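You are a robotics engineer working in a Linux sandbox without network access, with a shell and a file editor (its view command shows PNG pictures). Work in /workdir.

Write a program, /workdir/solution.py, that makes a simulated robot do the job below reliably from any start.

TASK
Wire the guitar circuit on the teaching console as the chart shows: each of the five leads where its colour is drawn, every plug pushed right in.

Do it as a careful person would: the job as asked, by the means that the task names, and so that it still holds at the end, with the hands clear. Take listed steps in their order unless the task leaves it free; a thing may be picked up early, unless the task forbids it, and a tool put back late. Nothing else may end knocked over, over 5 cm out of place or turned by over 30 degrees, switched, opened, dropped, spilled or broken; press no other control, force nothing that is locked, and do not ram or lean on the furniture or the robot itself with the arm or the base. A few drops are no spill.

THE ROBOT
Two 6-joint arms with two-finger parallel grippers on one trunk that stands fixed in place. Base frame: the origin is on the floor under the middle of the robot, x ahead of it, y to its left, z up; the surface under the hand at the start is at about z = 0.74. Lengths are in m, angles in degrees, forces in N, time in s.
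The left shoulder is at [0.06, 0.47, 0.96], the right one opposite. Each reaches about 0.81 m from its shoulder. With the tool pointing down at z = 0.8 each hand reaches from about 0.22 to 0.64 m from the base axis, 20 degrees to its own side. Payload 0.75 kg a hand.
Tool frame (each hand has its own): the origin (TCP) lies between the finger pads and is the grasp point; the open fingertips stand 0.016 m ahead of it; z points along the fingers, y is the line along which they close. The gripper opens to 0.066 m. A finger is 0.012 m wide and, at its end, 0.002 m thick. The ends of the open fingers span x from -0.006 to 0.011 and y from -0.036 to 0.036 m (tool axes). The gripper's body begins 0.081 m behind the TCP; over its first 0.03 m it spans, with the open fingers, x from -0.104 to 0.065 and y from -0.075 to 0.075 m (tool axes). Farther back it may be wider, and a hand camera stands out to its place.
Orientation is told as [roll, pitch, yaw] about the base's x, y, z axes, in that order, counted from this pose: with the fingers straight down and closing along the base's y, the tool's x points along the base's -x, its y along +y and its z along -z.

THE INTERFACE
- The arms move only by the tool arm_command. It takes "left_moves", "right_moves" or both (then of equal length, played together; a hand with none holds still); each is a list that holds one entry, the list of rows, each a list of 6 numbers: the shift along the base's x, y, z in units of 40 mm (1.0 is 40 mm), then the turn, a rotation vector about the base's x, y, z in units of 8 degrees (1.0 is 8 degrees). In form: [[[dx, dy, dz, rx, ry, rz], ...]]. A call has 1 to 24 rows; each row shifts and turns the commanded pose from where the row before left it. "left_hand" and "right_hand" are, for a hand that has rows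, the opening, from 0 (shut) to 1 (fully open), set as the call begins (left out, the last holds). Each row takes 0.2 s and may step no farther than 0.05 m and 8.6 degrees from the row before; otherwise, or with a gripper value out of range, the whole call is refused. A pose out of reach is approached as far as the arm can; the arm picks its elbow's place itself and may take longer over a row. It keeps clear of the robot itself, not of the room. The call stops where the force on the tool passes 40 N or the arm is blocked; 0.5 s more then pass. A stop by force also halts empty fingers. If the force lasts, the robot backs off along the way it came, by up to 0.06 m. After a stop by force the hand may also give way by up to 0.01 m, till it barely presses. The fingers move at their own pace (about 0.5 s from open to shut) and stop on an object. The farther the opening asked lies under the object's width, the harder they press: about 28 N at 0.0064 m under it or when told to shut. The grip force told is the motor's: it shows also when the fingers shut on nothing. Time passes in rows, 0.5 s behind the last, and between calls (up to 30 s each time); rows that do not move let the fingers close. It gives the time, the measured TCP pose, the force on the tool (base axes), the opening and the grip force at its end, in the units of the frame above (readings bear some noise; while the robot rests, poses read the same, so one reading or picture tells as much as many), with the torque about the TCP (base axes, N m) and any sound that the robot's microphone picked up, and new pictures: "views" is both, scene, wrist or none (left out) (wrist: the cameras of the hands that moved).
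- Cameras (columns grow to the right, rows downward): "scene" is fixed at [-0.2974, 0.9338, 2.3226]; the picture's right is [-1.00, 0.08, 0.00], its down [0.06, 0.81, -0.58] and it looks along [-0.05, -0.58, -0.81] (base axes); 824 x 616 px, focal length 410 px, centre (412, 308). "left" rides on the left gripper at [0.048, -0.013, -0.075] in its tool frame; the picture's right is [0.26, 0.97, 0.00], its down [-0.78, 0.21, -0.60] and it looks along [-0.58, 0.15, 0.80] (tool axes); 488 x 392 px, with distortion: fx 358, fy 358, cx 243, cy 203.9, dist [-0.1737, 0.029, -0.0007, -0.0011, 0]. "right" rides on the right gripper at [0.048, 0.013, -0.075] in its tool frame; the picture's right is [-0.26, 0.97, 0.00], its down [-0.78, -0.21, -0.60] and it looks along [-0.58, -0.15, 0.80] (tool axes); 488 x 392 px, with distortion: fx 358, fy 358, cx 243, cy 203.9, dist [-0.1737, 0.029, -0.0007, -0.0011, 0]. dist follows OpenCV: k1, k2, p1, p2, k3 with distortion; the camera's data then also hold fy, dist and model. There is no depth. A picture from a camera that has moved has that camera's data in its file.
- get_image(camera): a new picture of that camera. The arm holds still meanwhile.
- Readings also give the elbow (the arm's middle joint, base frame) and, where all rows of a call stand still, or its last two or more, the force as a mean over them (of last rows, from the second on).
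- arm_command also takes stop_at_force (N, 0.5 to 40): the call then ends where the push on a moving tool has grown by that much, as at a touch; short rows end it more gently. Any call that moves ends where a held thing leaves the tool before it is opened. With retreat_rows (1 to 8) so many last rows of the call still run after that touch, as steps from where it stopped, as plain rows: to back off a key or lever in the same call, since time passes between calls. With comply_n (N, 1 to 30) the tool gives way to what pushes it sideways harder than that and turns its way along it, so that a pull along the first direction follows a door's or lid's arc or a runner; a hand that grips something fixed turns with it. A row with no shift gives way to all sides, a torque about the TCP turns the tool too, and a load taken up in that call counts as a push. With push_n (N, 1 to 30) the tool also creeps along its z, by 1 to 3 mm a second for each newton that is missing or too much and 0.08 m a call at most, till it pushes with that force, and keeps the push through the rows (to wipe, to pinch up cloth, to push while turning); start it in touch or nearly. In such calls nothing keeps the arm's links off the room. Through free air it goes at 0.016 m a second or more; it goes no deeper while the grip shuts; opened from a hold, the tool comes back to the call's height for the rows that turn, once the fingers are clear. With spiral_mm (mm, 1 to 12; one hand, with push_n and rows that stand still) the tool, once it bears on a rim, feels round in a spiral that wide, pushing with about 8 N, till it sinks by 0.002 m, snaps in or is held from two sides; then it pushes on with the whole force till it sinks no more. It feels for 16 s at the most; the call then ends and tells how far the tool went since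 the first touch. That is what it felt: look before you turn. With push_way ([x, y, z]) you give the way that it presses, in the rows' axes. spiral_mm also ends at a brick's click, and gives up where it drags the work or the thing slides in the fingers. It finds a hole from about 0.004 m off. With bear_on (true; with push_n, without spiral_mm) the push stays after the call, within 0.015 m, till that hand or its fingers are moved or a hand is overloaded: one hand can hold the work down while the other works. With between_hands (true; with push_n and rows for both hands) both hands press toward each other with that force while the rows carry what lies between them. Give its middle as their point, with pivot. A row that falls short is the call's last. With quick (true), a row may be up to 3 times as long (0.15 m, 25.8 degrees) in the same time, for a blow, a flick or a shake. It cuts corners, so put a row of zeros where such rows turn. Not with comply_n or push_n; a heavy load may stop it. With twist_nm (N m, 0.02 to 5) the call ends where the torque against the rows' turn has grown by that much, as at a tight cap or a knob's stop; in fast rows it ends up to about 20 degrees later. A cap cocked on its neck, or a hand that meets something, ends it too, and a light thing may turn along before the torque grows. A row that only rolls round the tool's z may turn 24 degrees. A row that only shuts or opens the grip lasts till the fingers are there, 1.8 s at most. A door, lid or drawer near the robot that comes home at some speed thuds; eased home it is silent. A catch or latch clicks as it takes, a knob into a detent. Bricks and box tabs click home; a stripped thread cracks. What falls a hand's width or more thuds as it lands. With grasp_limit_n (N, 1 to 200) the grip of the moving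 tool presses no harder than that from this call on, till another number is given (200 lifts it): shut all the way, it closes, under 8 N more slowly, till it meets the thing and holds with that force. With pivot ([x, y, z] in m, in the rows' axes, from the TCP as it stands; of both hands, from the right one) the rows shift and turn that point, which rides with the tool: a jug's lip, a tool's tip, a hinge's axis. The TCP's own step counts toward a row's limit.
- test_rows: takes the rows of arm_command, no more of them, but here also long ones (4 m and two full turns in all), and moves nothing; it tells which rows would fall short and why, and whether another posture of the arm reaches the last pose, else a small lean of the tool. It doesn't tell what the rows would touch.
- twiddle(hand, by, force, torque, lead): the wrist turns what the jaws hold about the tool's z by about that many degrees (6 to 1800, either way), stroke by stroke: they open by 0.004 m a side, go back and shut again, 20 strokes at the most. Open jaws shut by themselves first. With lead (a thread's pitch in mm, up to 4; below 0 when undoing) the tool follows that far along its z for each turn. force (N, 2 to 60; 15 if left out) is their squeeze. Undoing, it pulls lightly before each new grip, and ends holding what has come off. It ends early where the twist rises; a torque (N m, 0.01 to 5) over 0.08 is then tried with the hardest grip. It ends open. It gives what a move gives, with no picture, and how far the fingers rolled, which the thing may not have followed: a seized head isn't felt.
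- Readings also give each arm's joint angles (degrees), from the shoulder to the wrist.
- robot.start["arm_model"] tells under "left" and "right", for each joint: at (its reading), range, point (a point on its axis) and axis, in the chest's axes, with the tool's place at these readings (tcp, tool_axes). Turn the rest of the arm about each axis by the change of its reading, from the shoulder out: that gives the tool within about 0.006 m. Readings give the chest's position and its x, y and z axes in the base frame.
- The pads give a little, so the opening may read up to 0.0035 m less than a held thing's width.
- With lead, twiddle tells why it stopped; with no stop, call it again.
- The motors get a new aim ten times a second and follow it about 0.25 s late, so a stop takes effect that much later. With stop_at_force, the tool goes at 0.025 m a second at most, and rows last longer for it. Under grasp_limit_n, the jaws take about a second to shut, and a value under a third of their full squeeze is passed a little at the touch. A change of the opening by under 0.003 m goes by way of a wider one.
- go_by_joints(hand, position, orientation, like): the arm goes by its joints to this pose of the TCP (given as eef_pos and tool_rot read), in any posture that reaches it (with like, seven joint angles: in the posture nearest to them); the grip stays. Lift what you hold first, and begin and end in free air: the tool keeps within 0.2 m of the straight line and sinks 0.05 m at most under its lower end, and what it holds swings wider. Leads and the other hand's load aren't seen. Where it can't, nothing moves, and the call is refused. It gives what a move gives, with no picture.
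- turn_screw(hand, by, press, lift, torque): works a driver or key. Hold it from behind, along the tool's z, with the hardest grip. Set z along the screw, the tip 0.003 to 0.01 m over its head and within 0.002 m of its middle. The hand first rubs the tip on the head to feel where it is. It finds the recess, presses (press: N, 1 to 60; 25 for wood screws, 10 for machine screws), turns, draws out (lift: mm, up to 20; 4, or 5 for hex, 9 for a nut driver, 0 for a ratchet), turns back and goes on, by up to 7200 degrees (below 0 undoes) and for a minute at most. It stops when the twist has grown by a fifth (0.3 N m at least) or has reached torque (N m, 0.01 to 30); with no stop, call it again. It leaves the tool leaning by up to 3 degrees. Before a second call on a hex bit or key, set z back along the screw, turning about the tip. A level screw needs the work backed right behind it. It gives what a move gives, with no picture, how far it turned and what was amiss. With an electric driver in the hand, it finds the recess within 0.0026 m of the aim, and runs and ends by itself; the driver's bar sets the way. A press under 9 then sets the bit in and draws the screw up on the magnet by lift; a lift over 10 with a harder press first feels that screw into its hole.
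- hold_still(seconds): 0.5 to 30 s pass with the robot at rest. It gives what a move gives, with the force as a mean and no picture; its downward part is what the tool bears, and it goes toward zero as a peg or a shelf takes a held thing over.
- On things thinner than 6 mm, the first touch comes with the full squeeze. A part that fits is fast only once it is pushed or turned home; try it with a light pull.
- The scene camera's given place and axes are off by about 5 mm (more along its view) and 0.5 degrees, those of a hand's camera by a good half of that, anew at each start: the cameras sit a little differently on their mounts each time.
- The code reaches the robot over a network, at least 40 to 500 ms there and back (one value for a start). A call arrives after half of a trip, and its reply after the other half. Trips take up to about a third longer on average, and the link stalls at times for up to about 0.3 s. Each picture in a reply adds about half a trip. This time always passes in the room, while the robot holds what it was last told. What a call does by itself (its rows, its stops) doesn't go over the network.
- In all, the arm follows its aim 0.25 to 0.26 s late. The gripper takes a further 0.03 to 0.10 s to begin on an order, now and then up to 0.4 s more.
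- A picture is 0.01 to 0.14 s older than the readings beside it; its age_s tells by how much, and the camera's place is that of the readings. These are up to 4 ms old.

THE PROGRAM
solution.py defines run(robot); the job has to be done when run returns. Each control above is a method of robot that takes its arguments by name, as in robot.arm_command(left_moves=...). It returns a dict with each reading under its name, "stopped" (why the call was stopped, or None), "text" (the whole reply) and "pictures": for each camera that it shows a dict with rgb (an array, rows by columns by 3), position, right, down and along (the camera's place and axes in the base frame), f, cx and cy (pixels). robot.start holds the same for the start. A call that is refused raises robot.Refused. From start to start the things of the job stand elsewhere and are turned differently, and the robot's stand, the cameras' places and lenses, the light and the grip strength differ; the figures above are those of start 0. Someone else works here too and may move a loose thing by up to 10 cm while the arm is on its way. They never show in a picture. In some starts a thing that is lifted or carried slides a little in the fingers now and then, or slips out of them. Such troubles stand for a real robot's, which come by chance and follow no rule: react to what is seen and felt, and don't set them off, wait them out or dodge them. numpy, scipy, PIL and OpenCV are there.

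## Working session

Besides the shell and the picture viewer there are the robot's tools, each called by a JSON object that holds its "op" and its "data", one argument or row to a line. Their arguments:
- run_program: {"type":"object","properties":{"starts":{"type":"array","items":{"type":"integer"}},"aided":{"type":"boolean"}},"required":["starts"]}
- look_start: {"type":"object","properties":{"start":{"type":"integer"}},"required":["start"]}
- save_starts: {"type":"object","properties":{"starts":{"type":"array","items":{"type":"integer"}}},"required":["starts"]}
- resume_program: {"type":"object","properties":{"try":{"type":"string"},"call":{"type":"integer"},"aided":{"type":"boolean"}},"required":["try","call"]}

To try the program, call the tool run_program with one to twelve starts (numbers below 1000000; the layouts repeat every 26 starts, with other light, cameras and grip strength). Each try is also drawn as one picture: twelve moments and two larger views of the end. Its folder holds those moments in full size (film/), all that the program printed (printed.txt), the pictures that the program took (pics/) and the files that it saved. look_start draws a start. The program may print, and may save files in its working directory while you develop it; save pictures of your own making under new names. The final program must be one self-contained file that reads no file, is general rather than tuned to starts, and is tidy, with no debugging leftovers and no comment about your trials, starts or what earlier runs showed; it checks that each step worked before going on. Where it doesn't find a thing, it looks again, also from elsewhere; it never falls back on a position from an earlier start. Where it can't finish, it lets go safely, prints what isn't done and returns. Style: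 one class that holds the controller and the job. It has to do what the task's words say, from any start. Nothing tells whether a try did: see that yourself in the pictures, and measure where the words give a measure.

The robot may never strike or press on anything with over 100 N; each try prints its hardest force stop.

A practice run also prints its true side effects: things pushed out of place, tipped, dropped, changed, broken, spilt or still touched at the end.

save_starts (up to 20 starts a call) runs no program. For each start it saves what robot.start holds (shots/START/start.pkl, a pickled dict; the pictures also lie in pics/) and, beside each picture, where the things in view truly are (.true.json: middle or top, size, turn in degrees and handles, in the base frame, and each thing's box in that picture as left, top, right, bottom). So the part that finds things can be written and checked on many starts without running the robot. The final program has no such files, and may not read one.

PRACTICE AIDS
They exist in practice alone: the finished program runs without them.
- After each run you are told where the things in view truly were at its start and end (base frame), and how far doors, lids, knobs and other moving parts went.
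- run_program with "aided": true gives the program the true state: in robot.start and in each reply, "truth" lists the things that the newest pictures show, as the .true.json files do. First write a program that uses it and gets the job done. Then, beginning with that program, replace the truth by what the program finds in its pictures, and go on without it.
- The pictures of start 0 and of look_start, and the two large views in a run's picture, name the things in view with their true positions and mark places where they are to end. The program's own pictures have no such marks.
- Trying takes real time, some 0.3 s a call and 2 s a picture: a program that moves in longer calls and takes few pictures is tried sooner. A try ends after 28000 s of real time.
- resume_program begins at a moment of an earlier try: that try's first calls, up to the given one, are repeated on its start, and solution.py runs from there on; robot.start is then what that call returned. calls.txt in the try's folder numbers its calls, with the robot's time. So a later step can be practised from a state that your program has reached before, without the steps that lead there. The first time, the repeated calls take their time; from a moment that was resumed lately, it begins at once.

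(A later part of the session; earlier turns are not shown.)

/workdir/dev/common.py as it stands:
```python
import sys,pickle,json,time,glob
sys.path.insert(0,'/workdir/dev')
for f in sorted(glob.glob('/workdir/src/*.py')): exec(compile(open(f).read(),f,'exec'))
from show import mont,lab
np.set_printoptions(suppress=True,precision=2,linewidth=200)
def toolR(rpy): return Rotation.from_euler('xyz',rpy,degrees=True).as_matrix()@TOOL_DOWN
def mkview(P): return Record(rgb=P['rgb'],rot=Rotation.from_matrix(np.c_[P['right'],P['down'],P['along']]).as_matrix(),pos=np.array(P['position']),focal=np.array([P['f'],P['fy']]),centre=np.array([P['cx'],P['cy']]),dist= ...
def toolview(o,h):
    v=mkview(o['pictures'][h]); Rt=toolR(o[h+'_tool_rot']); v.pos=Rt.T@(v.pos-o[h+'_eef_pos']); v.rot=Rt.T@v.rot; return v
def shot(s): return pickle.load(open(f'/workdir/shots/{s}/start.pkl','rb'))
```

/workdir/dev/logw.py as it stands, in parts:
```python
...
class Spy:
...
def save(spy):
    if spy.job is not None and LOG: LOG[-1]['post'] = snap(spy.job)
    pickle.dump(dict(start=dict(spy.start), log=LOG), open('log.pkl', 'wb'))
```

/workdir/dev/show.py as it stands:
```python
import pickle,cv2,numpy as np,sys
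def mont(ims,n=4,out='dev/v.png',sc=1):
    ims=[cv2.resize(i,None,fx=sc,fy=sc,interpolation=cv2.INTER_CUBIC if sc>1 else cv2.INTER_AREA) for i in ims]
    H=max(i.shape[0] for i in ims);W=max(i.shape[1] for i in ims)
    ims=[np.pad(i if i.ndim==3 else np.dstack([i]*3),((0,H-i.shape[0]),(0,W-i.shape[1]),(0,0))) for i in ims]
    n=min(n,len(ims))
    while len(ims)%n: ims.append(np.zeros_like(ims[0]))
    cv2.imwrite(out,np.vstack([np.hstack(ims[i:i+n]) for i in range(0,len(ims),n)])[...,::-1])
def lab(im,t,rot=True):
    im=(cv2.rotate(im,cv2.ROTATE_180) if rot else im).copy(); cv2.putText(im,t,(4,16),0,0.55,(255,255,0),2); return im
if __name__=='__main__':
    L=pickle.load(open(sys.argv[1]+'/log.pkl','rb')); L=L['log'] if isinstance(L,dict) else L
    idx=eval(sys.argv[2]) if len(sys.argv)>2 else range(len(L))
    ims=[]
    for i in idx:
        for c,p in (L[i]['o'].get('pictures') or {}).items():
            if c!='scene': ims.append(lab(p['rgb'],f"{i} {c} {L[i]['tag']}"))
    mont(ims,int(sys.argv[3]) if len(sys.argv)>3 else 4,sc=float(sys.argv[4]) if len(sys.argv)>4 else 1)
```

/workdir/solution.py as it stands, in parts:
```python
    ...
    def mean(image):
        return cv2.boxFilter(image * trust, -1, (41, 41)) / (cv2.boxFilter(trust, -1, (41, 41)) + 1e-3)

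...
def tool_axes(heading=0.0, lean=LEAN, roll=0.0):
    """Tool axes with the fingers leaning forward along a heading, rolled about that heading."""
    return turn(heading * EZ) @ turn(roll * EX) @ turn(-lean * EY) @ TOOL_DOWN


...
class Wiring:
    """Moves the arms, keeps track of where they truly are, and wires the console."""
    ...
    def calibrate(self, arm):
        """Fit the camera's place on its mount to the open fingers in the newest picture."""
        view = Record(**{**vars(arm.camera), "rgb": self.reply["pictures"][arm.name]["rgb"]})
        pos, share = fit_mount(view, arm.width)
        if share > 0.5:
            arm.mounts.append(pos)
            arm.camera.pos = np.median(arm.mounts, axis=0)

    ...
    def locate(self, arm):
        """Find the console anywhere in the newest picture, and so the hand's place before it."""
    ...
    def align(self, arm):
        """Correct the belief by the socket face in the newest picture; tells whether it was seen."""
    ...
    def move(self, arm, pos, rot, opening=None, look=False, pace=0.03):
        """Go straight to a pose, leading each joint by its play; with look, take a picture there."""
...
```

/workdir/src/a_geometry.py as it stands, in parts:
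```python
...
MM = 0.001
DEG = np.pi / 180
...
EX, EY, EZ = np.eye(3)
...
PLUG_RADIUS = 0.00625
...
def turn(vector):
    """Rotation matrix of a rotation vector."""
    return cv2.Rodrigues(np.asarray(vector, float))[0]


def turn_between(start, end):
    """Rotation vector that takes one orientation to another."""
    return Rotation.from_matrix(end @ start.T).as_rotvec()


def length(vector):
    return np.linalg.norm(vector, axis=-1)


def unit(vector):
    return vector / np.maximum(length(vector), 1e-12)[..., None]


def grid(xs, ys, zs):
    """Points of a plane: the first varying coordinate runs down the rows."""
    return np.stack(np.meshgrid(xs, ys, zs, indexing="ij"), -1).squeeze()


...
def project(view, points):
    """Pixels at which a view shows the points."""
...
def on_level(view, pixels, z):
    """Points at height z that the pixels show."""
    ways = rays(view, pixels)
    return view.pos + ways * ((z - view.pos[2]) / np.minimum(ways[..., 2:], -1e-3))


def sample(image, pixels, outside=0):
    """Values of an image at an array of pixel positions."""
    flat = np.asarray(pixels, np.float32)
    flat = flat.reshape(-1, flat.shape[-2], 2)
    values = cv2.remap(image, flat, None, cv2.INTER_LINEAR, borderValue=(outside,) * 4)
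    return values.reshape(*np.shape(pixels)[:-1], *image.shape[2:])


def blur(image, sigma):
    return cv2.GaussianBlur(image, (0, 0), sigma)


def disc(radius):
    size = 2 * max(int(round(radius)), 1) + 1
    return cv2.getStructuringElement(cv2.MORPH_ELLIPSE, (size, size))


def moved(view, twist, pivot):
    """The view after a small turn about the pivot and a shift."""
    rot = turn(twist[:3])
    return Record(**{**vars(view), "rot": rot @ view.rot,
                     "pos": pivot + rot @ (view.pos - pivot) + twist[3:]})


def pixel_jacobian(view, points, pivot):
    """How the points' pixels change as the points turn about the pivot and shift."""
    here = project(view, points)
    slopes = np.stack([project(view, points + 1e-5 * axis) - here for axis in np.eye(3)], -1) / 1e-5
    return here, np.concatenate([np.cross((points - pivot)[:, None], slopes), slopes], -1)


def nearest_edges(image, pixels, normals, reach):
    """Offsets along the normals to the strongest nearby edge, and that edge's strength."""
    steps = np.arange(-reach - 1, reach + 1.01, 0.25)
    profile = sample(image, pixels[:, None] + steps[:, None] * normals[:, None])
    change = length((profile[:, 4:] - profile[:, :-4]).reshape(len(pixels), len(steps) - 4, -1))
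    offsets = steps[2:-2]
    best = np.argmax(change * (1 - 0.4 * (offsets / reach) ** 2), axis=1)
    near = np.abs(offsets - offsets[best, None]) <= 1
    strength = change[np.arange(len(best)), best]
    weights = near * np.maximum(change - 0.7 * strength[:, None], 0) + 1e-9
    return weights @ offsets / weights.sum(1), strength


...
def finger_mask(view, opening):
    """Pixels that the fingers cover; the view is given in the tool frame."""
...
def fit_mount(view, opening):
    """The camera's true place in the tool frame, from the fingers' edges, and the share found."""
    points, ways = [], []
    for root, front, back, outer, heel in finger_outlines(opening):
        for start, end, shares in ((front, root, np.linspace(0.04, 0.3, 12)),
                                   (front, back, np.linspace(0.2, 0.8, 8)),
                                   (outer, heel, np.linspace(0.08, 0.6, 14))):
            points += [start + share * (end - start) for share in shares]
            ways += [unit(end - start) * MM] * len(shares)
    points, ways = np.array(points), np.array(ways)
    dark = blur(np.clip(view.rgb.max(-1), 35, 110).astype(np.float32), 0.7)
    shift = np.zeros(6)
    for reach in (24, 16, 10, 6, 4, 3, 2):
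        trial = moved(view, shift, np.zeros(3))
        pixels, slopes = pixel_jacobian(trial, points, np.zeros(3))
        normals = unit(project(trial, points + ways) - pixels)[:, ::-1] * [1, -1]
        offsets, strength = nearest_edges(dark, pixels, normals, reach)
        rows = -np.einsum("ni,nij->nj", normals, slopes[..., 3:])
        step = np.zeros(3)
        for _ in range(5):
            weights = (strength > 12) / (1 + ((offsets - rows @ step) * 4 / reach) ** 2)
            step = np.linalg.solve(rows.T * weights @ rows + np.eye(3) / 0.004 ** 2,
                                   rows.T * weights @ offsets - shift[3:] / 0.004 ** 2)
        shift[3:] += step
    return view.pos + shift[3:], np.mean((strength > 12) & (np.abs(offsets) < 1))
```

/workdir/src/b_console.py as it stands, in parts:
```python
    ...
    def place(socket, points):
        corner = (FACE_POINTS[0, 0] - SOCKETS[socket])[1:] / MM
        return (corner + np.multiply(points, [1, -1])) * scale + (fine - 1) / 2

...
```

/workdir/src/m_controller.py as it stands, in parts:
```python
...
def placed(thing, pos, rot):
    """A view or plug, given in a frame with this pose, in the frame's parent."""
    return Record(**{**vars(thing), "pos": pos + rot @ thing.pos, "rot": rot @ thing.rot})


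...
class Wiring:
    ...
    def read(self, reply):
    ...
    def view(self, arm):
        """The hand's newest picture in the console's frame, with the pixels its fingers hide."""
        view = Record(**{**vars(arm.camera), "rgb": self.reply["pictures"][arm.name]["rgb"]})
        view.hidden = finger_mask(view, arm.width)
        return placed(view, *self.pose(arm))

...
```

View /workdir/dev/v.png

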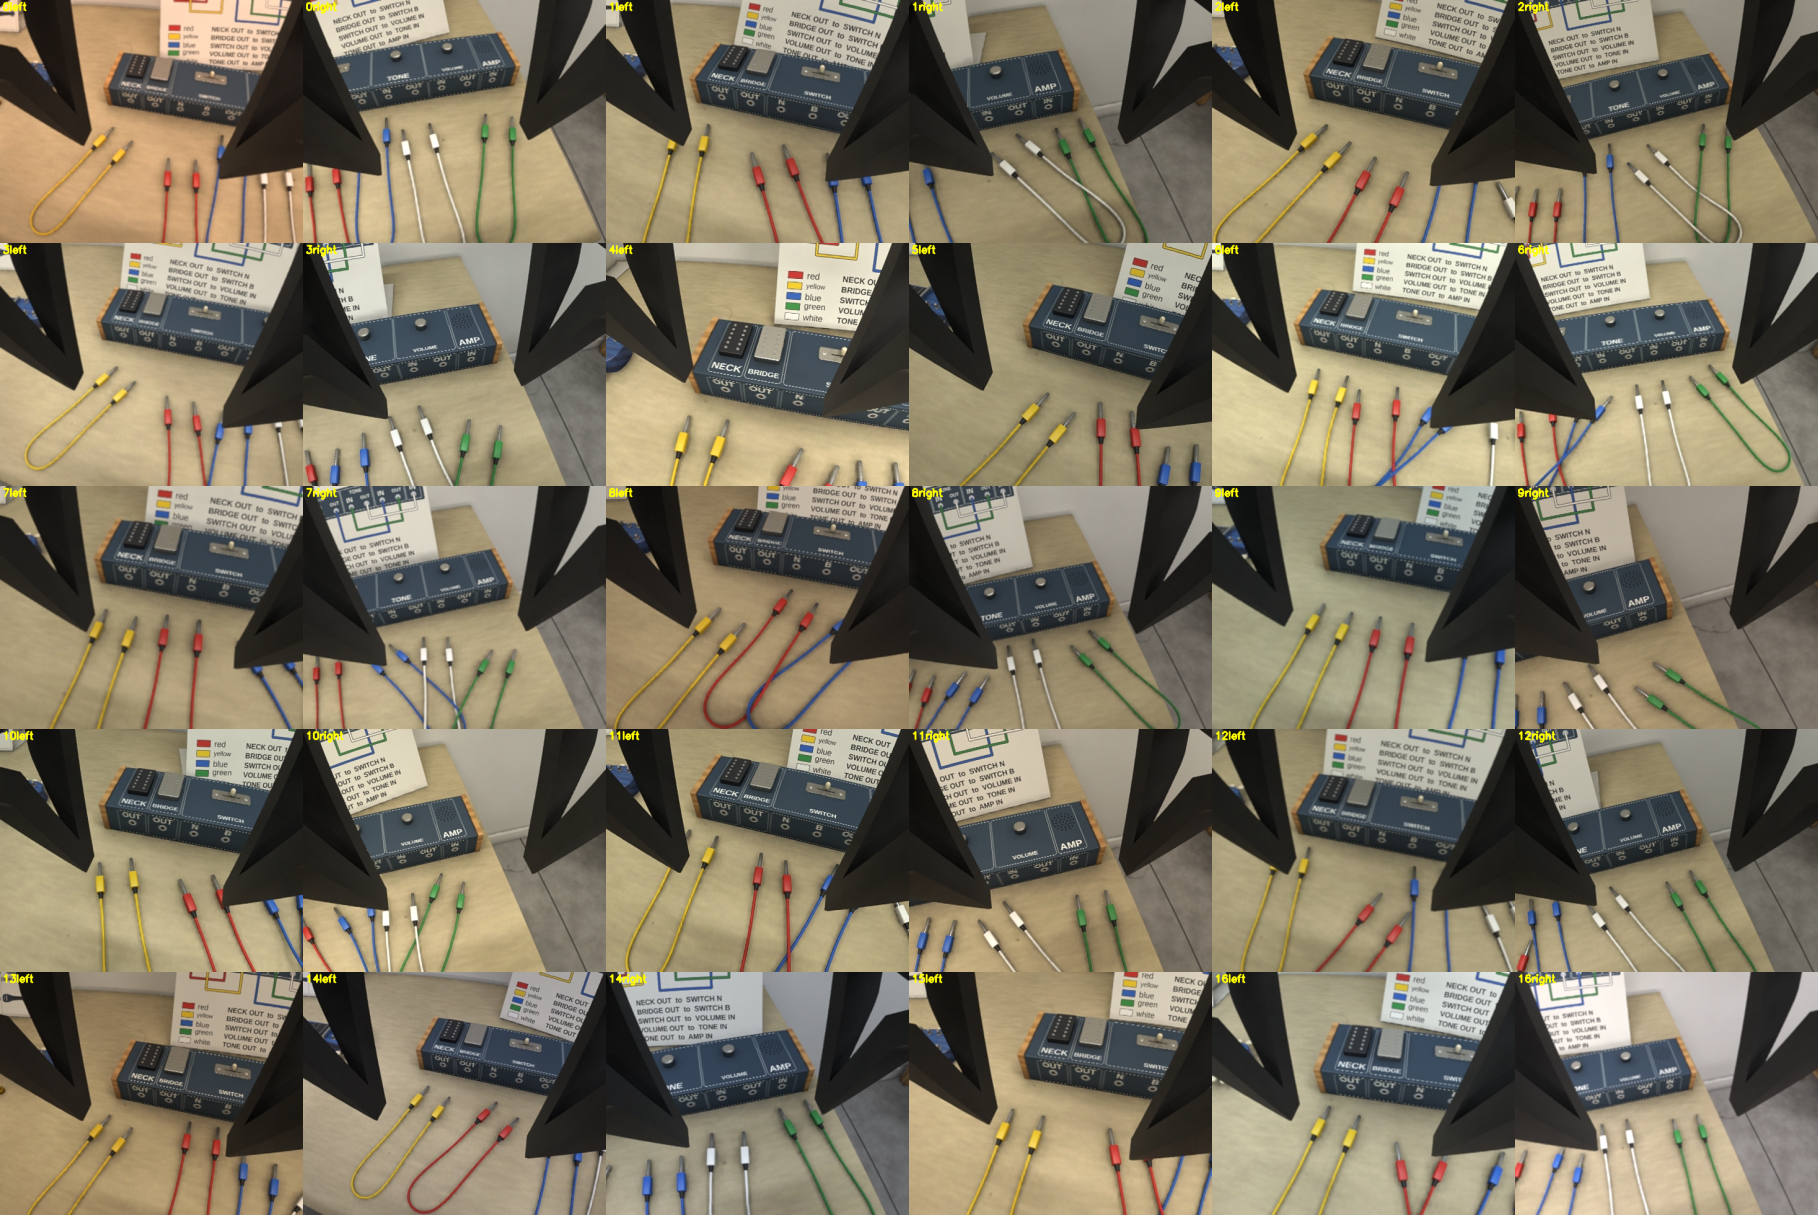

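```bash
cd /workdir; cat > src/c_plugs.py <<'E'


# ---------------------------------------------------------------- the plugs

# Each lead's tint: the logarithms of red over green and blue over green, less those of the bench.
TINTS = {"red": (1.0, 0.12), "yellow": (0.09, -1.0), "blue": (-0.55, 0.8), "green": (-0.77, -0.37),
         "white": (-0.08, 0.2)}


def section(x, half_width, corner):
    """Points round a rounded square across a plug; the measures are in millimetres."""
    angles = (np.linspace(0, 90, 5) + np.arange(0, 360, 90)[:, None]).ravel() * DEG
    centres = np.repeat([[1, 1], [-1, 1], [-1, -1], [1, -1]], 5, axis=0) * (half_width - corner)
    return np.c_[np.full(20, x), centres + corner * np.c_[np.cos(angles), np.sin(angles)]] * MM


# A plug's convex parts from tail to tip.
CABLE, SLEEVE, BARREL, PIN = range(4)
PLUG_PARTS = [np.vstack([section(*measures) for measures in part]) for part in (
    [(-32, 3.0, 3.0), (-23, 2.4, 2.4)],
    [(-23, 3.1, 3.1), (-13, 4.7, 4.7)],
    [(-13, 5.75, 2.0), (-12.5, 6.25, 2.5), (12.5, 6.25, 2.5), (13, 5.75, 2.0)],
    [(13, 3.1, 3.1), (42.3, 3.1, 3.1), (45, 0.4, 0.4)])]


def ramp(values, start, end):
    return np.clip((values - start) / (end - start), 0, 1).astype(np.float32)


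def log_colours(rgb):
    """Red over green, blue over green and brightness, as logarithms."""
    red, green, blue = np.moveaxis(np.log(rgb + np.float32(6)), -1, 0)
    return np.stack([red - green, blue - green, (red + green + blue) / 3], -1)


def colour_maps(view):
    """How much each pixel looks like each lead, or black, judged against the bench."""
    rgb = blur(view.rgb.astype(np.float32), 0.7)
    pixels = np.stack(np.meshgrid(np.arange(4, rgb.shape[1], 8), np.arange(4, rgb.shape[0], 8)), -1)
    x, y, _ = np.moveaxis(on_level(view, pixels, 0), -1, 0)
    on_bench = (x < -0.005) & (x > -0.42) & (y > -0.28) & (y < 0.45) & ~view.hidden[4::8, 4::8]
    bench = np.median(rgb[4::8, 4::8][on_bench if on_bench.sum() > 30 else ~view.hidden[4::8, 4::8]], axis=0)
    logs = log_colours(rgb) - log_colours(bench)
    maps = {"rgb": rgb, "black": ramp(rgb.max(-1) / bench.max(), 0.55, 0.22)}
    for colour, tint in TINTS.items():
        tint = np.float32(tint)
        share = logs[..., :2] @ tint / (tint @ tint)
        aside = length(logs[..., :2] - share[..., None] * tint)
        if colour == "white":
            maps[colour] = (ramp(share, 0.25, 0.75) * ramp(share, 2.4, 1.8) * ramp(aside, 0.16, 0.09)
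                            * ramp(logs[..., 2], -0.7, -0.15))
        else:
            low, high = (0.55, 0.8) if colour == "blue" else (0.2, 0.7)
            maps[colour] = (ramp(share, low, high) * ramp(aside - 0.25 * share * length(tint), 0.2, 0.08)
                            * ramp(logs[..., 2], -2.0, -1.6))
    return maps


def plug_hulls(view, plug):
    """For each part of a plug: the points that make its outline in the view, and their pixels."""
    hulls = []
    for part in PLUG_PARTS:
        points = plug.pos + part @ plug.rot.T
        pixels = project(view, points).astype(np.float32)
        order = cv2.convexHull(pixels, returnPoints=False)[:, 0]
        hulls.append((points[order], pixels[order]))
    return hulls


def plug_mask(view, plugs, margin):
    """Pixels that the plugs cover, widened by a margin."""
    mask = np.zeros(view.rgb.shape[:2], np.uint8)
    for plug in plugs:
        if (plug.pos - view.pos) @ view.rot[:, 2] > 0.04:
            for _, pixels in plug_hulls(view, plug):
                cv2.fillConvexPoly(mask, pixels.round().astype(np.int32), 1)
    return cv2.dilate(mask, disc(margin)) > 0


def plug_outline(view, plug):
    """The visible outline of sleeve, barrel and pin: points, outward normals and part numbers."""
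    hulls = plug_hulls(view, plug)
    from_behind = (plug.pos - view.pos) @ plug.rot[:, 0] > 0
    points, normals, parts = [], [], []
    for part, count in ((SLEEVE, 28), (BARREL, 56), (PIN, 36)):
        corners, pixels = (np.vstack([each, each[:1]]) for each in hulls[part])
        sides = np.diff(pixels, axis=0)
        way = np.r_[0, np.cumsum(length(sides))]
        stations = (np.arange(count) + 0.5) * way[-1] / count
        side = np.searchsorted(way, stations) - 1
        share = ((stations - way[side]) / length(sides[side]))[:, None]
        spots = pixels[side] + share * sides[side]
        visible = np.ones(count, bool)
        for other in {part - 1 if from_behind else part + 1, CABLE} & set(range(4)):
            visible &= [cv2.pointPolygonTest(hulls[other][1], tuple(spot), True) < -0.7 for spot in spots]
        points.append((corners[side] + share * (corners[side + 1] - corners[side]))[visible])
        normals.append((unit(sides[side])[:, ::-1] * [1, -1])[visible])
        parts += [part] * visible.sum()
    return np.vstack(points), np.vstack(normals), np.array(parts)


def outline_contrast(view, maps, plug, shifts=np.zeros((1, 2))):
    """How well barrel and sleeve stand out along the outline, for each shift of it in pixels."""
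    points, normals, parts = plug_outline(view, plug)
    pixels = project(view, points) + shifts[:, None]
    step = normals * max(1.5, 0.0015 * view.focal[0] / length(plug.pos - view.pos))
    in_sight = sample((~view.hidden).astype(np.float32), pixels - step)
    scores = []
    for part, image in ((BARREL, maps[plug.colour]), (SLEEVE, maps["black"])):
        contrast = (sample(image, pixels - step) - sample(image, pixels + step)) * in_sight
        scores.append(contrast[:, parts == part].sum(1) / max((parts == part).sum(), 6))
    return scores


def search_plug(view, maps, trials, reach):
    """The trial plug that fits best when shifted by up to reach, with that shift in pixels."""
    reach = reach * view.focal[0] / length(trials[0].pos - view.pos)
    shifts = np.array(list(product(np.linspace(-reach, reach, 15), repeat=2)))
    scores = np.array([np.dot([1, 0.7], outline_contrast(view, maps, trial, shifts)) for trial in trials])
    best, shift = np.unravel_index(scores.argmax(), scores.shape)
    return trials[best], shifts[shift]


def fit_plug(view, maps, guess, spread, start=None):
    """The plug moved onto its edges in the picture; spread tells how it may turn and shift."""
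    start = start or guess
    twist = np.r_[turn_between(guess.rot, start.rot), start.pos - guess.pos]
    prior, in_sight = np.linalg.inv(spread), (~view.hidden).astype(np.float32)
    scale = view.focal[0] * MM / length(guess.pos - view.pos)
    for reach in np.maximum(scale * np.array([2.5, 2, 1.5, 1, 0.7, 0.7]), 2):
        plug = moved(guess, twist, guess.pos)
        points, normals, parts = plug_outline(view, plug)
        pixels, slopes = pixel_jacobian(view, points, plug.pos)
        offsets, trust = np.zeros((2, len(points)))
        for part, name, least in ((BARREL, plug.colour, 0.1), (SLEEVE, "black", 0.1), (PIN, "rgb", 14)):
            own = parts == part
            if own.any():
                offsets[own], strength = nearest_edges(maps[name], pixels[own], normals[own], reach,
                                                       falling=part != PIN)
                trust[own] = ramp(strength, 0.5 * least, 1.5 * least)
        trust *= sample(in_sight, pixels + normals * offsets[:, None]) > 0.99
        rows, step = np.einsum("ni,nij->nj", normals, slopes), np.zeros(6)
        for _ in range(4):
            weights = trust / (1 + ((offsets - rows @ step) * 3 / reach) ** 2) / 1.2 ** 2
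            information = rows.T * weights @ rows + prior
            step = np.linalg.solve(information, rows.T * weights @ offsets - prior @ twist)
        twist += step
    plug = moved(guess, twist, guess.pos)
    plug.spread = np.linalg.inv(information)
    plug.barrel, plug.sleeve = (score[0] for score in outline_contrast(view, maps, plug))
    return plug


def own_spread(rot, degrees, millimetres):
    """Spread of a twist whose sizes are given about and along a thing's own axes."""
    axes = np.kron(np.eye(2), rot)
    return axes @ np.diag(np.r_[np.multiply(degrees, DEG), np.multiply(millimetres, MM)] ** 2) @ axes.T


def lying_plug(colour, x, y, heading):
    return Record(colour=colour, pos=np.array([x, y, PLUG_RADIUS]), rot=turn(heading * EZ))


def heading_of(plug):
    return np.arctan2(plug.rot[1, 0], plug.rot[0, 0])


def loose_plugs(view, maps, colours=tuple(TINTS), around=(-0.22, 0), reach=(0.22, 0.55)):
    """The plugs that lie on the bench within reach of a place."""
    step = 0.0015
    points = grid(*(np.arange(middle - half, middle + half, step) for middle, half in zip(around, reach)),
                  PLUG_RADIUS)
    pixels = project(view, points)
    usable = (sample((~view.hidden).astype(np.float32), pixels) * (points[..., 0] < -0.004)
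              * (length(points - view.pos) < min(0.62, 4.5 * view.pos[2])))
    found = []
    for colour in colours:
        filled = blur(cv2.blur(sample(maps[colour], pixels) * usable.astype(np.float32), (9, 9)), 2)
        peaks = np.argwhere((filled > 0.45) & (filled == ndimage.maximum_filter(filled, 13)))
        for row, col in sorted(peaks, key=lambda peak: -filled[tuple(peak)])[:12]:
            trials = [lying_plug(colour, *points[row, col, :2], heading * DEG) for heading in range(0, 360, 20)]
            plug, shift = search_plug(view, maps, trials, 0.008)
            plug.pos = on_level(view, project(view, plug.pos) + shift, PLUG_RADIUS)
            plug = fit_plug(view, maps, plug, own_spread(plug.rot, (3, 1, 15), (4, 4, 0.3)))
            if plug.barrel > 0.35 and plug.sleeve > 0.2:
                found.append(plug)
    return distinct(found)


def distinct(plugs):
    """The plugs, best seen first, less those that are only a second sighting of another."""
    kept = []
    for plug in sorted(plugs, key=lambda plug: -plug.barrel - plug.sleeve):
        if all(length(plug.pos - other.pos) > (0.017 if other.colour == plug.colour else 0.008)
               for other in kept):
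            kept.append(plug)
    return kept
E
python3 - <<'E'
p='/workdir/src/a_geometry.py'; s=open(p).read()
a=s.index('def nearest_edges'); b=s.index('    offsets = steps[2:-2]')
s=s[:a]+'''def nearest_edges(image, pixels, normals, reach, falling=False):
    """Offsets along the normals to the strongest nearby edge, and that edge's strength."""
    steps = np.arange(-reach - 1, reach + 1.01, 0.25)
    profile = sample(image, pixels[:, None] + steps[:, None] * normals[:, None])
    change = (profile[:, :-4] - profile[:, 4:]).reshape(len(pixels), len(steps) - 4, -1)
    change = length(np.maximum(change, 0) if falling else change)
'''+s[b:]
open(p,'w').write(s)
E
cat >> dev/common.py <<'E'
def load(run): return pickle.load(open(glob.glob(f'/workdir/runs/{run}*/log.pkl')[0],'rb'))
def logview(e,h=None):
    h=h or e['h']; a=e['post']['arms'][h=='right']; v=mkview(e['o']['pictures'][h]); v.pos=a['cam']; v.rot=a['camrot']; v.hidden=finger_mask(v,e['o'][h+'_width']); return placed(v,*a['pose'])
def draw(v,plugs,sc=2,text=True):
    im=cv2.resize(v.rgb,None,fx=sc,fy=sc,interpolation=cv2.INTER_CUBIC)
    for p in plugs:
        for q in project(v,plug_outline(v,p)[0]): cv2.circle(im,tuple(((q+.5)*sc-.5).round().astype(int)),1,(255,0,255),-1)
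    return im
def tplugs(T,org):
    return [(t['name'][:-5],np.array(t['centre'])-org,t['yaw']+90,t) for t in T if t['name'].endswith(' plug') and t['name'][:-5] in TINTS]
E
cat > dev/p1.py <<'E'
from common import *
SV=pickle.load(open('sv.pkl','rb')); ims=[]; n=0;t0=time.time(); bs=[]
for (s,h),(v,m) in SV.items():
    v.hidden=m; T=json.load(open(glob.glob(f'../shots/{s}/pics/*{h}*.true.json')[0]))['things']
    maps=colour_maps(v); P=loose_plugs(v,maps); used=set(); out=[]
    for c,p,hd,t in tplugs(T,0):
        if 'box' not in t: continue
        x0,y0,x1,y1=t['box']; cen=np.array([x0+x1,y0+y1])/2
        k=[i for i,q in enumerate(P) if q.colour==c and i not in used and length(project(v,q.pos+q.rot[:,0]*.011)-cen)<14]
        if k: used.add(k[0]); q=P[k[0]]; e=(heading_of(q)/DEG-hd+180)%360-180; bs.append((q.barrel,q.sleeve,e)); out+=[f'{c} hd {e:.0f}'] if abs(e)>6 else []
        elif min(x0,y0)>2 and x1<486 and y1<390 and not m[y0:y1,x0:x1].any(): out.append(f'MISS {c}')
    out+=[f'EXTRA {q.colour} {q.pos} {q.barrel:.2f} {q.sleeve:.2f}' for i,q in enumerate(P) if i not in used]
    if out: print(s,h,out); ims.append(lab(draw(v,P,1),f'{s}{h}'))
print(len(bs),(time.time()-t0)/len(SV),np.percentile(bs,[0,2,10,50,90,100],axis=0).T)
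if ims: mont(ims[:12],4,'v.png',1)
E
cd dev; python3 p1.py
```

```text
0 left ['white hd -7']
1 left ['EXTRA yellow [-0.1   0.3   0.01] 0.42 0.66']
1 right ['MISS white']
2 right ['red hd -6']
6 left ['blue hd 22']
7 right ['MISS white', 'MISS white']
8 right ['MISS white', 'MISS white']
9 right ['MISS white']
10 left ['red hd -7', 'EXTRA blue [-0.09 -0.    0.01] 0.42 0.67']
10 right ['blue hd 91']
11 right ['MISS white', 'MISS white']
16 left ['red hd 179', 'red hd 178']
22 right ['MISS white', 'MISS white']
23 left ['red hd -180', 'red hd -180']
24 left ['MISS blue']
24 right ['MISS white', 'MISS white']
25 left ['white hd -7']
25 right ['white hd 6']
228 1.4930009577009413 [[   0.38    0.44    0.69    0.93    0.97    0.99]
 [   0.21    0.23    0.33    0.5     0.68    0.77]
 [-179.94   -6.5    -2.17   -0.16    1.37  178.86]]
```

View /workdir/dev/v.png

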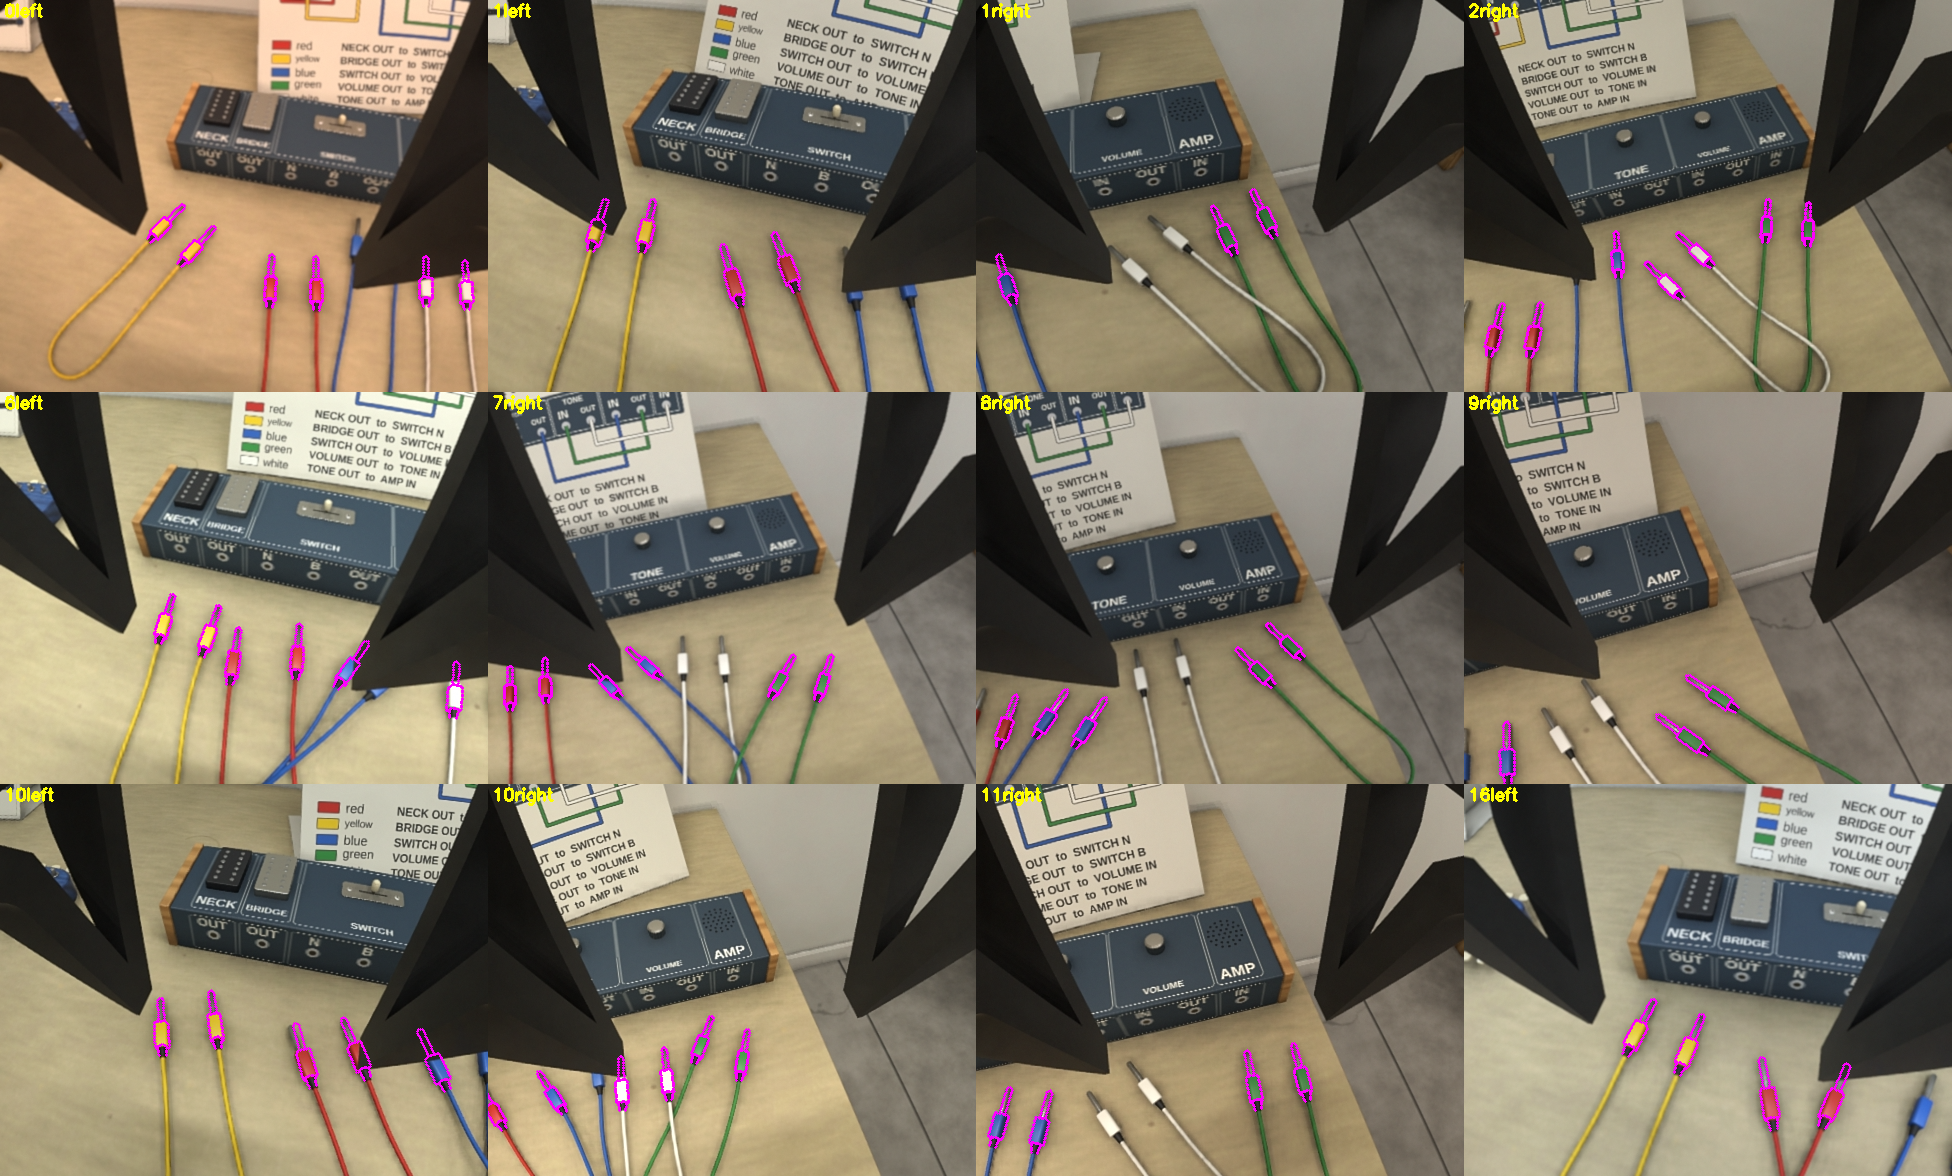

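```bash
cd /workdir; python3 - <<'E'
p='/workdir/src/c_plugs.py'; s=open(p).read()
s=s.replace('''        filled = blur(cv2.blur(sample(maps[colour], pixels) * usable.astype(np.float32), (9, 9)), 2)
        peaks = np.argwhere((filled > 0.45) & (filled == ndimage.maximum_filter(filled, 13)))
''','''        tinted = sample(maps[colour], pixels)
        filled = blur(cv2.blur(tinted * usable.astype(np.float32), (9, 9)) - cv2.blur(tinted, (31, 31)), 2)
        peaks = np.argwhere((filled > 0.3) & (filled == ndimage.maximum_filter(filled, 13)))
''')
open(p,'w').write(s)
E
cat > src/d_chart.py <<'E'


# ---------------------------------------------------------------- the chart

def straightened(view):
    """The picture free of lens distortion, and the pixels of it that show the room."""
    rows, cols = np.mgrid[-40:view.rgb.shape[0] + 40, -60:view.rgb.shape[1] + 60]
    ways = np.dstack([(np.dstack([cols, rows]) - view.centre) / view.focal, np.ones(rows.shape)])
    pixels = project(view, view.pos + ways @ view.rot.T)
    return (sample(view.rgb.astype(np.float32), pixels),
            sample((~view.hidden).astype(np.float32), pixels) > 0.99)


def chart_strips(view, rgb, in_sight):
    """Corners of the long dark strips in a picture, clockwise from the top left as the room stands."""
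    grey = blur(rgb.mean(-1), 1)
    dark = (grey < 0.62 * cv2.dilate(blur(grey, 3), np.ones((61, 61), np.uint8))) & in_sight
    dark = cv2.morphologyEx(dark.astype(np.uint8), cv2.MORPH_OPEN, np.ones((2, 2), np.uint8))
    for gap in (2, 3, 1):
        solid = ndimage.binary_fill_holes(cv2.morphologyEx(dark, cv2.MORPH_CLOSE, disc(gap)))
        for size in (6, 9):
            thick = cv2.morphologyEx(solid.astype(np.uint8), cv2.MORPH_OPEN, disc(size))
            for outline in cv2.findContours(thick, cv2.RETR_EXTERNAL, cv2.CHAIN_APPROX_NONE)[0]:
                sides = sorted(cv2.minAreaRect(outline)[1])
                if sides[1] > 130 and 3 * sides[0] < sides[1] < 9 * sides[0]:
                    corners = cv2.approxPolyN(cv2.convexHull(outline).astype(np.float32), 4).reshape(4, 2)
                    left, up = ((corners - corners.mean(0)) @ view.rot[1:, :2].T).T
                    yield corners[np.argsort(-np.arctan2(up, -left))]


def read_chart(view):
    """For each colour the two sockets that the chart joins with it; None if it cannot be read."""
    rgb, in_sight = straightened(view)
    cell = 30
    flat = np.float32([[0, 0], [10, 0], [10, 2], [0, 2]]) * cell
    for corners in chart_strips(view, rgb, in_sight):
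        warp = cv2.getPerspectiveTransform(corners, flat)
        drawn = cv2.warpPerspective(rgb, warp, (10 * cell, 3 * cell))
        # Each drawn lead leaves the strip's lower edge straight under its socket.
        band = np.median(log_colours(drawn[2 * cell + 3:2 * cell + 10]), axis=0)
        band -= np.median(band, axis=0)
        colours = [line_colour(band[i * cell + 4:(i + 1) * cell - 4]) for i in range(10)]
        if all(colours.count(colour) == 2 for colour in TINTS):
            return {colour: [i for i, each in enumerate(colours) if each == colour] for colour in TINTS}
    return None


def line_colour(profile):
    """The colour of the line that crosses a stretch of paper, given as log colours against it."""
    tint = profile[length(profile[:, :2]).argmax(), :2]
    if length(tint) < 0.17:
        return "white" if profile[:, 2].min() < -0.06 else None
    return max(TINTS.keys() - {"white"},
               key=lambda colour: unit(np.subtract(TINTS[colour], TINTS["white"])) @ tint)
E
cat > dev/s2.py <<'E'
def run(robot):
    spy = Spy(robot); t0=time.time()
    try:
        j = spy.job = Wiring(spy)
        def park(a): j.move(a, np.array([0.27, a.side*0.36, 0.99]) - j.belief[:3], tool_axes(0, 10*DEG),pace=.04)
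        L,R = j.arms
        if not j.locate(L): print('L?',j.locate(R))
        else: j.align(L)
        park(R)
        for a in j.arms:
            for y,x,z,hd,ln in((0.18,-0.27,0.30,-14,14),(0.07,-0.16,0.27,-14,66)):
                try: j.move(a, np.array([x, a.side*y, z]), tool_axes(a.side*hd*DEG, ln*DEG), look=True,pace=.04)
                except Failed as e: print(e,y); continue
                j.calibrate(a)
                if not a.located: print('loc', j.locate(a), end=' ')
                if ln<60: print(int(j.align(a)), end=' ')
            if a is L: park(a)
        print(j.belief[:3]*1000, round(time.time()-t0))
    finally: save(spy)
E
cat src/*.py dev/logw.py dev/s2.py > solution.py; cd dev; python3 p1.py
cat > ch.py <<'E'
from common import *
ims=[];n=0
for f in sorted(glob.glob('../runs/%s_start*/log.pkl'%sys.argv[1])):
    for e in pickle.load(open(f,'rb'))['log']:
        if e['o'].get('pictures') and e['o'][e['h']+'_tool_rot'][1]<-55:
            v=logview(e); t=time.time(); r=read_chart(v); ok=r=={'red':[0,2],'yellow':[1,3],'blue':[4,7],'green':[5,8],'white':[6,9]}; n+=ok
            if not ok:
                rgb,ins=straightened(v); im=rgb.astype('u1'); print(f,e['h'],r)
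                for c in chart_strips(v,rgb,ins): cv2.polylines(im,[c.astype(int)],True,(255,0,255),1)
                ims.append(lab(im,f[8:20]+e['h']))
print(n,time.time()-t)
if ims: mont(ims[:9],3,'v.png')
E
python3 ch.py 014
```

```text
0 left ['white hd -7']
1 left ['EXTRA yellow [-0.1   0.3   0.01] 0.42 0.66']
2 right ['red hd -7']
6 left ['blue hd 22']
10 left ['red hd -7', 'EXTRA blue [-0.09 -0.    0.01] 0.42 0.67']
10 right ['blue hd 91']
16 left ['red hd 179', 'red hd 178']
18 left ['white hd -8']
23 left ['red hd -180', 'red hd -180']
24 left ['MISS blue']
25 left ['white hd -7']
25 right ['white hd 6']
243 1.1467360019683839 [[   0.38    0.45    0.69    0.93    0.97    0.99]
 [   0.21    0.23    0.32    0.48    0.67    0.77]
 [-179.94   -6.57   -2.15   -0.1     1.31  178.87]]
../runs/014_start0/log.pkl left None
../runs/014_start0/log.pkl right None
../runs/014_start11/log.pkl left None
../runs/014_start11/log.pkl right None
0 0.40774059295654297
```

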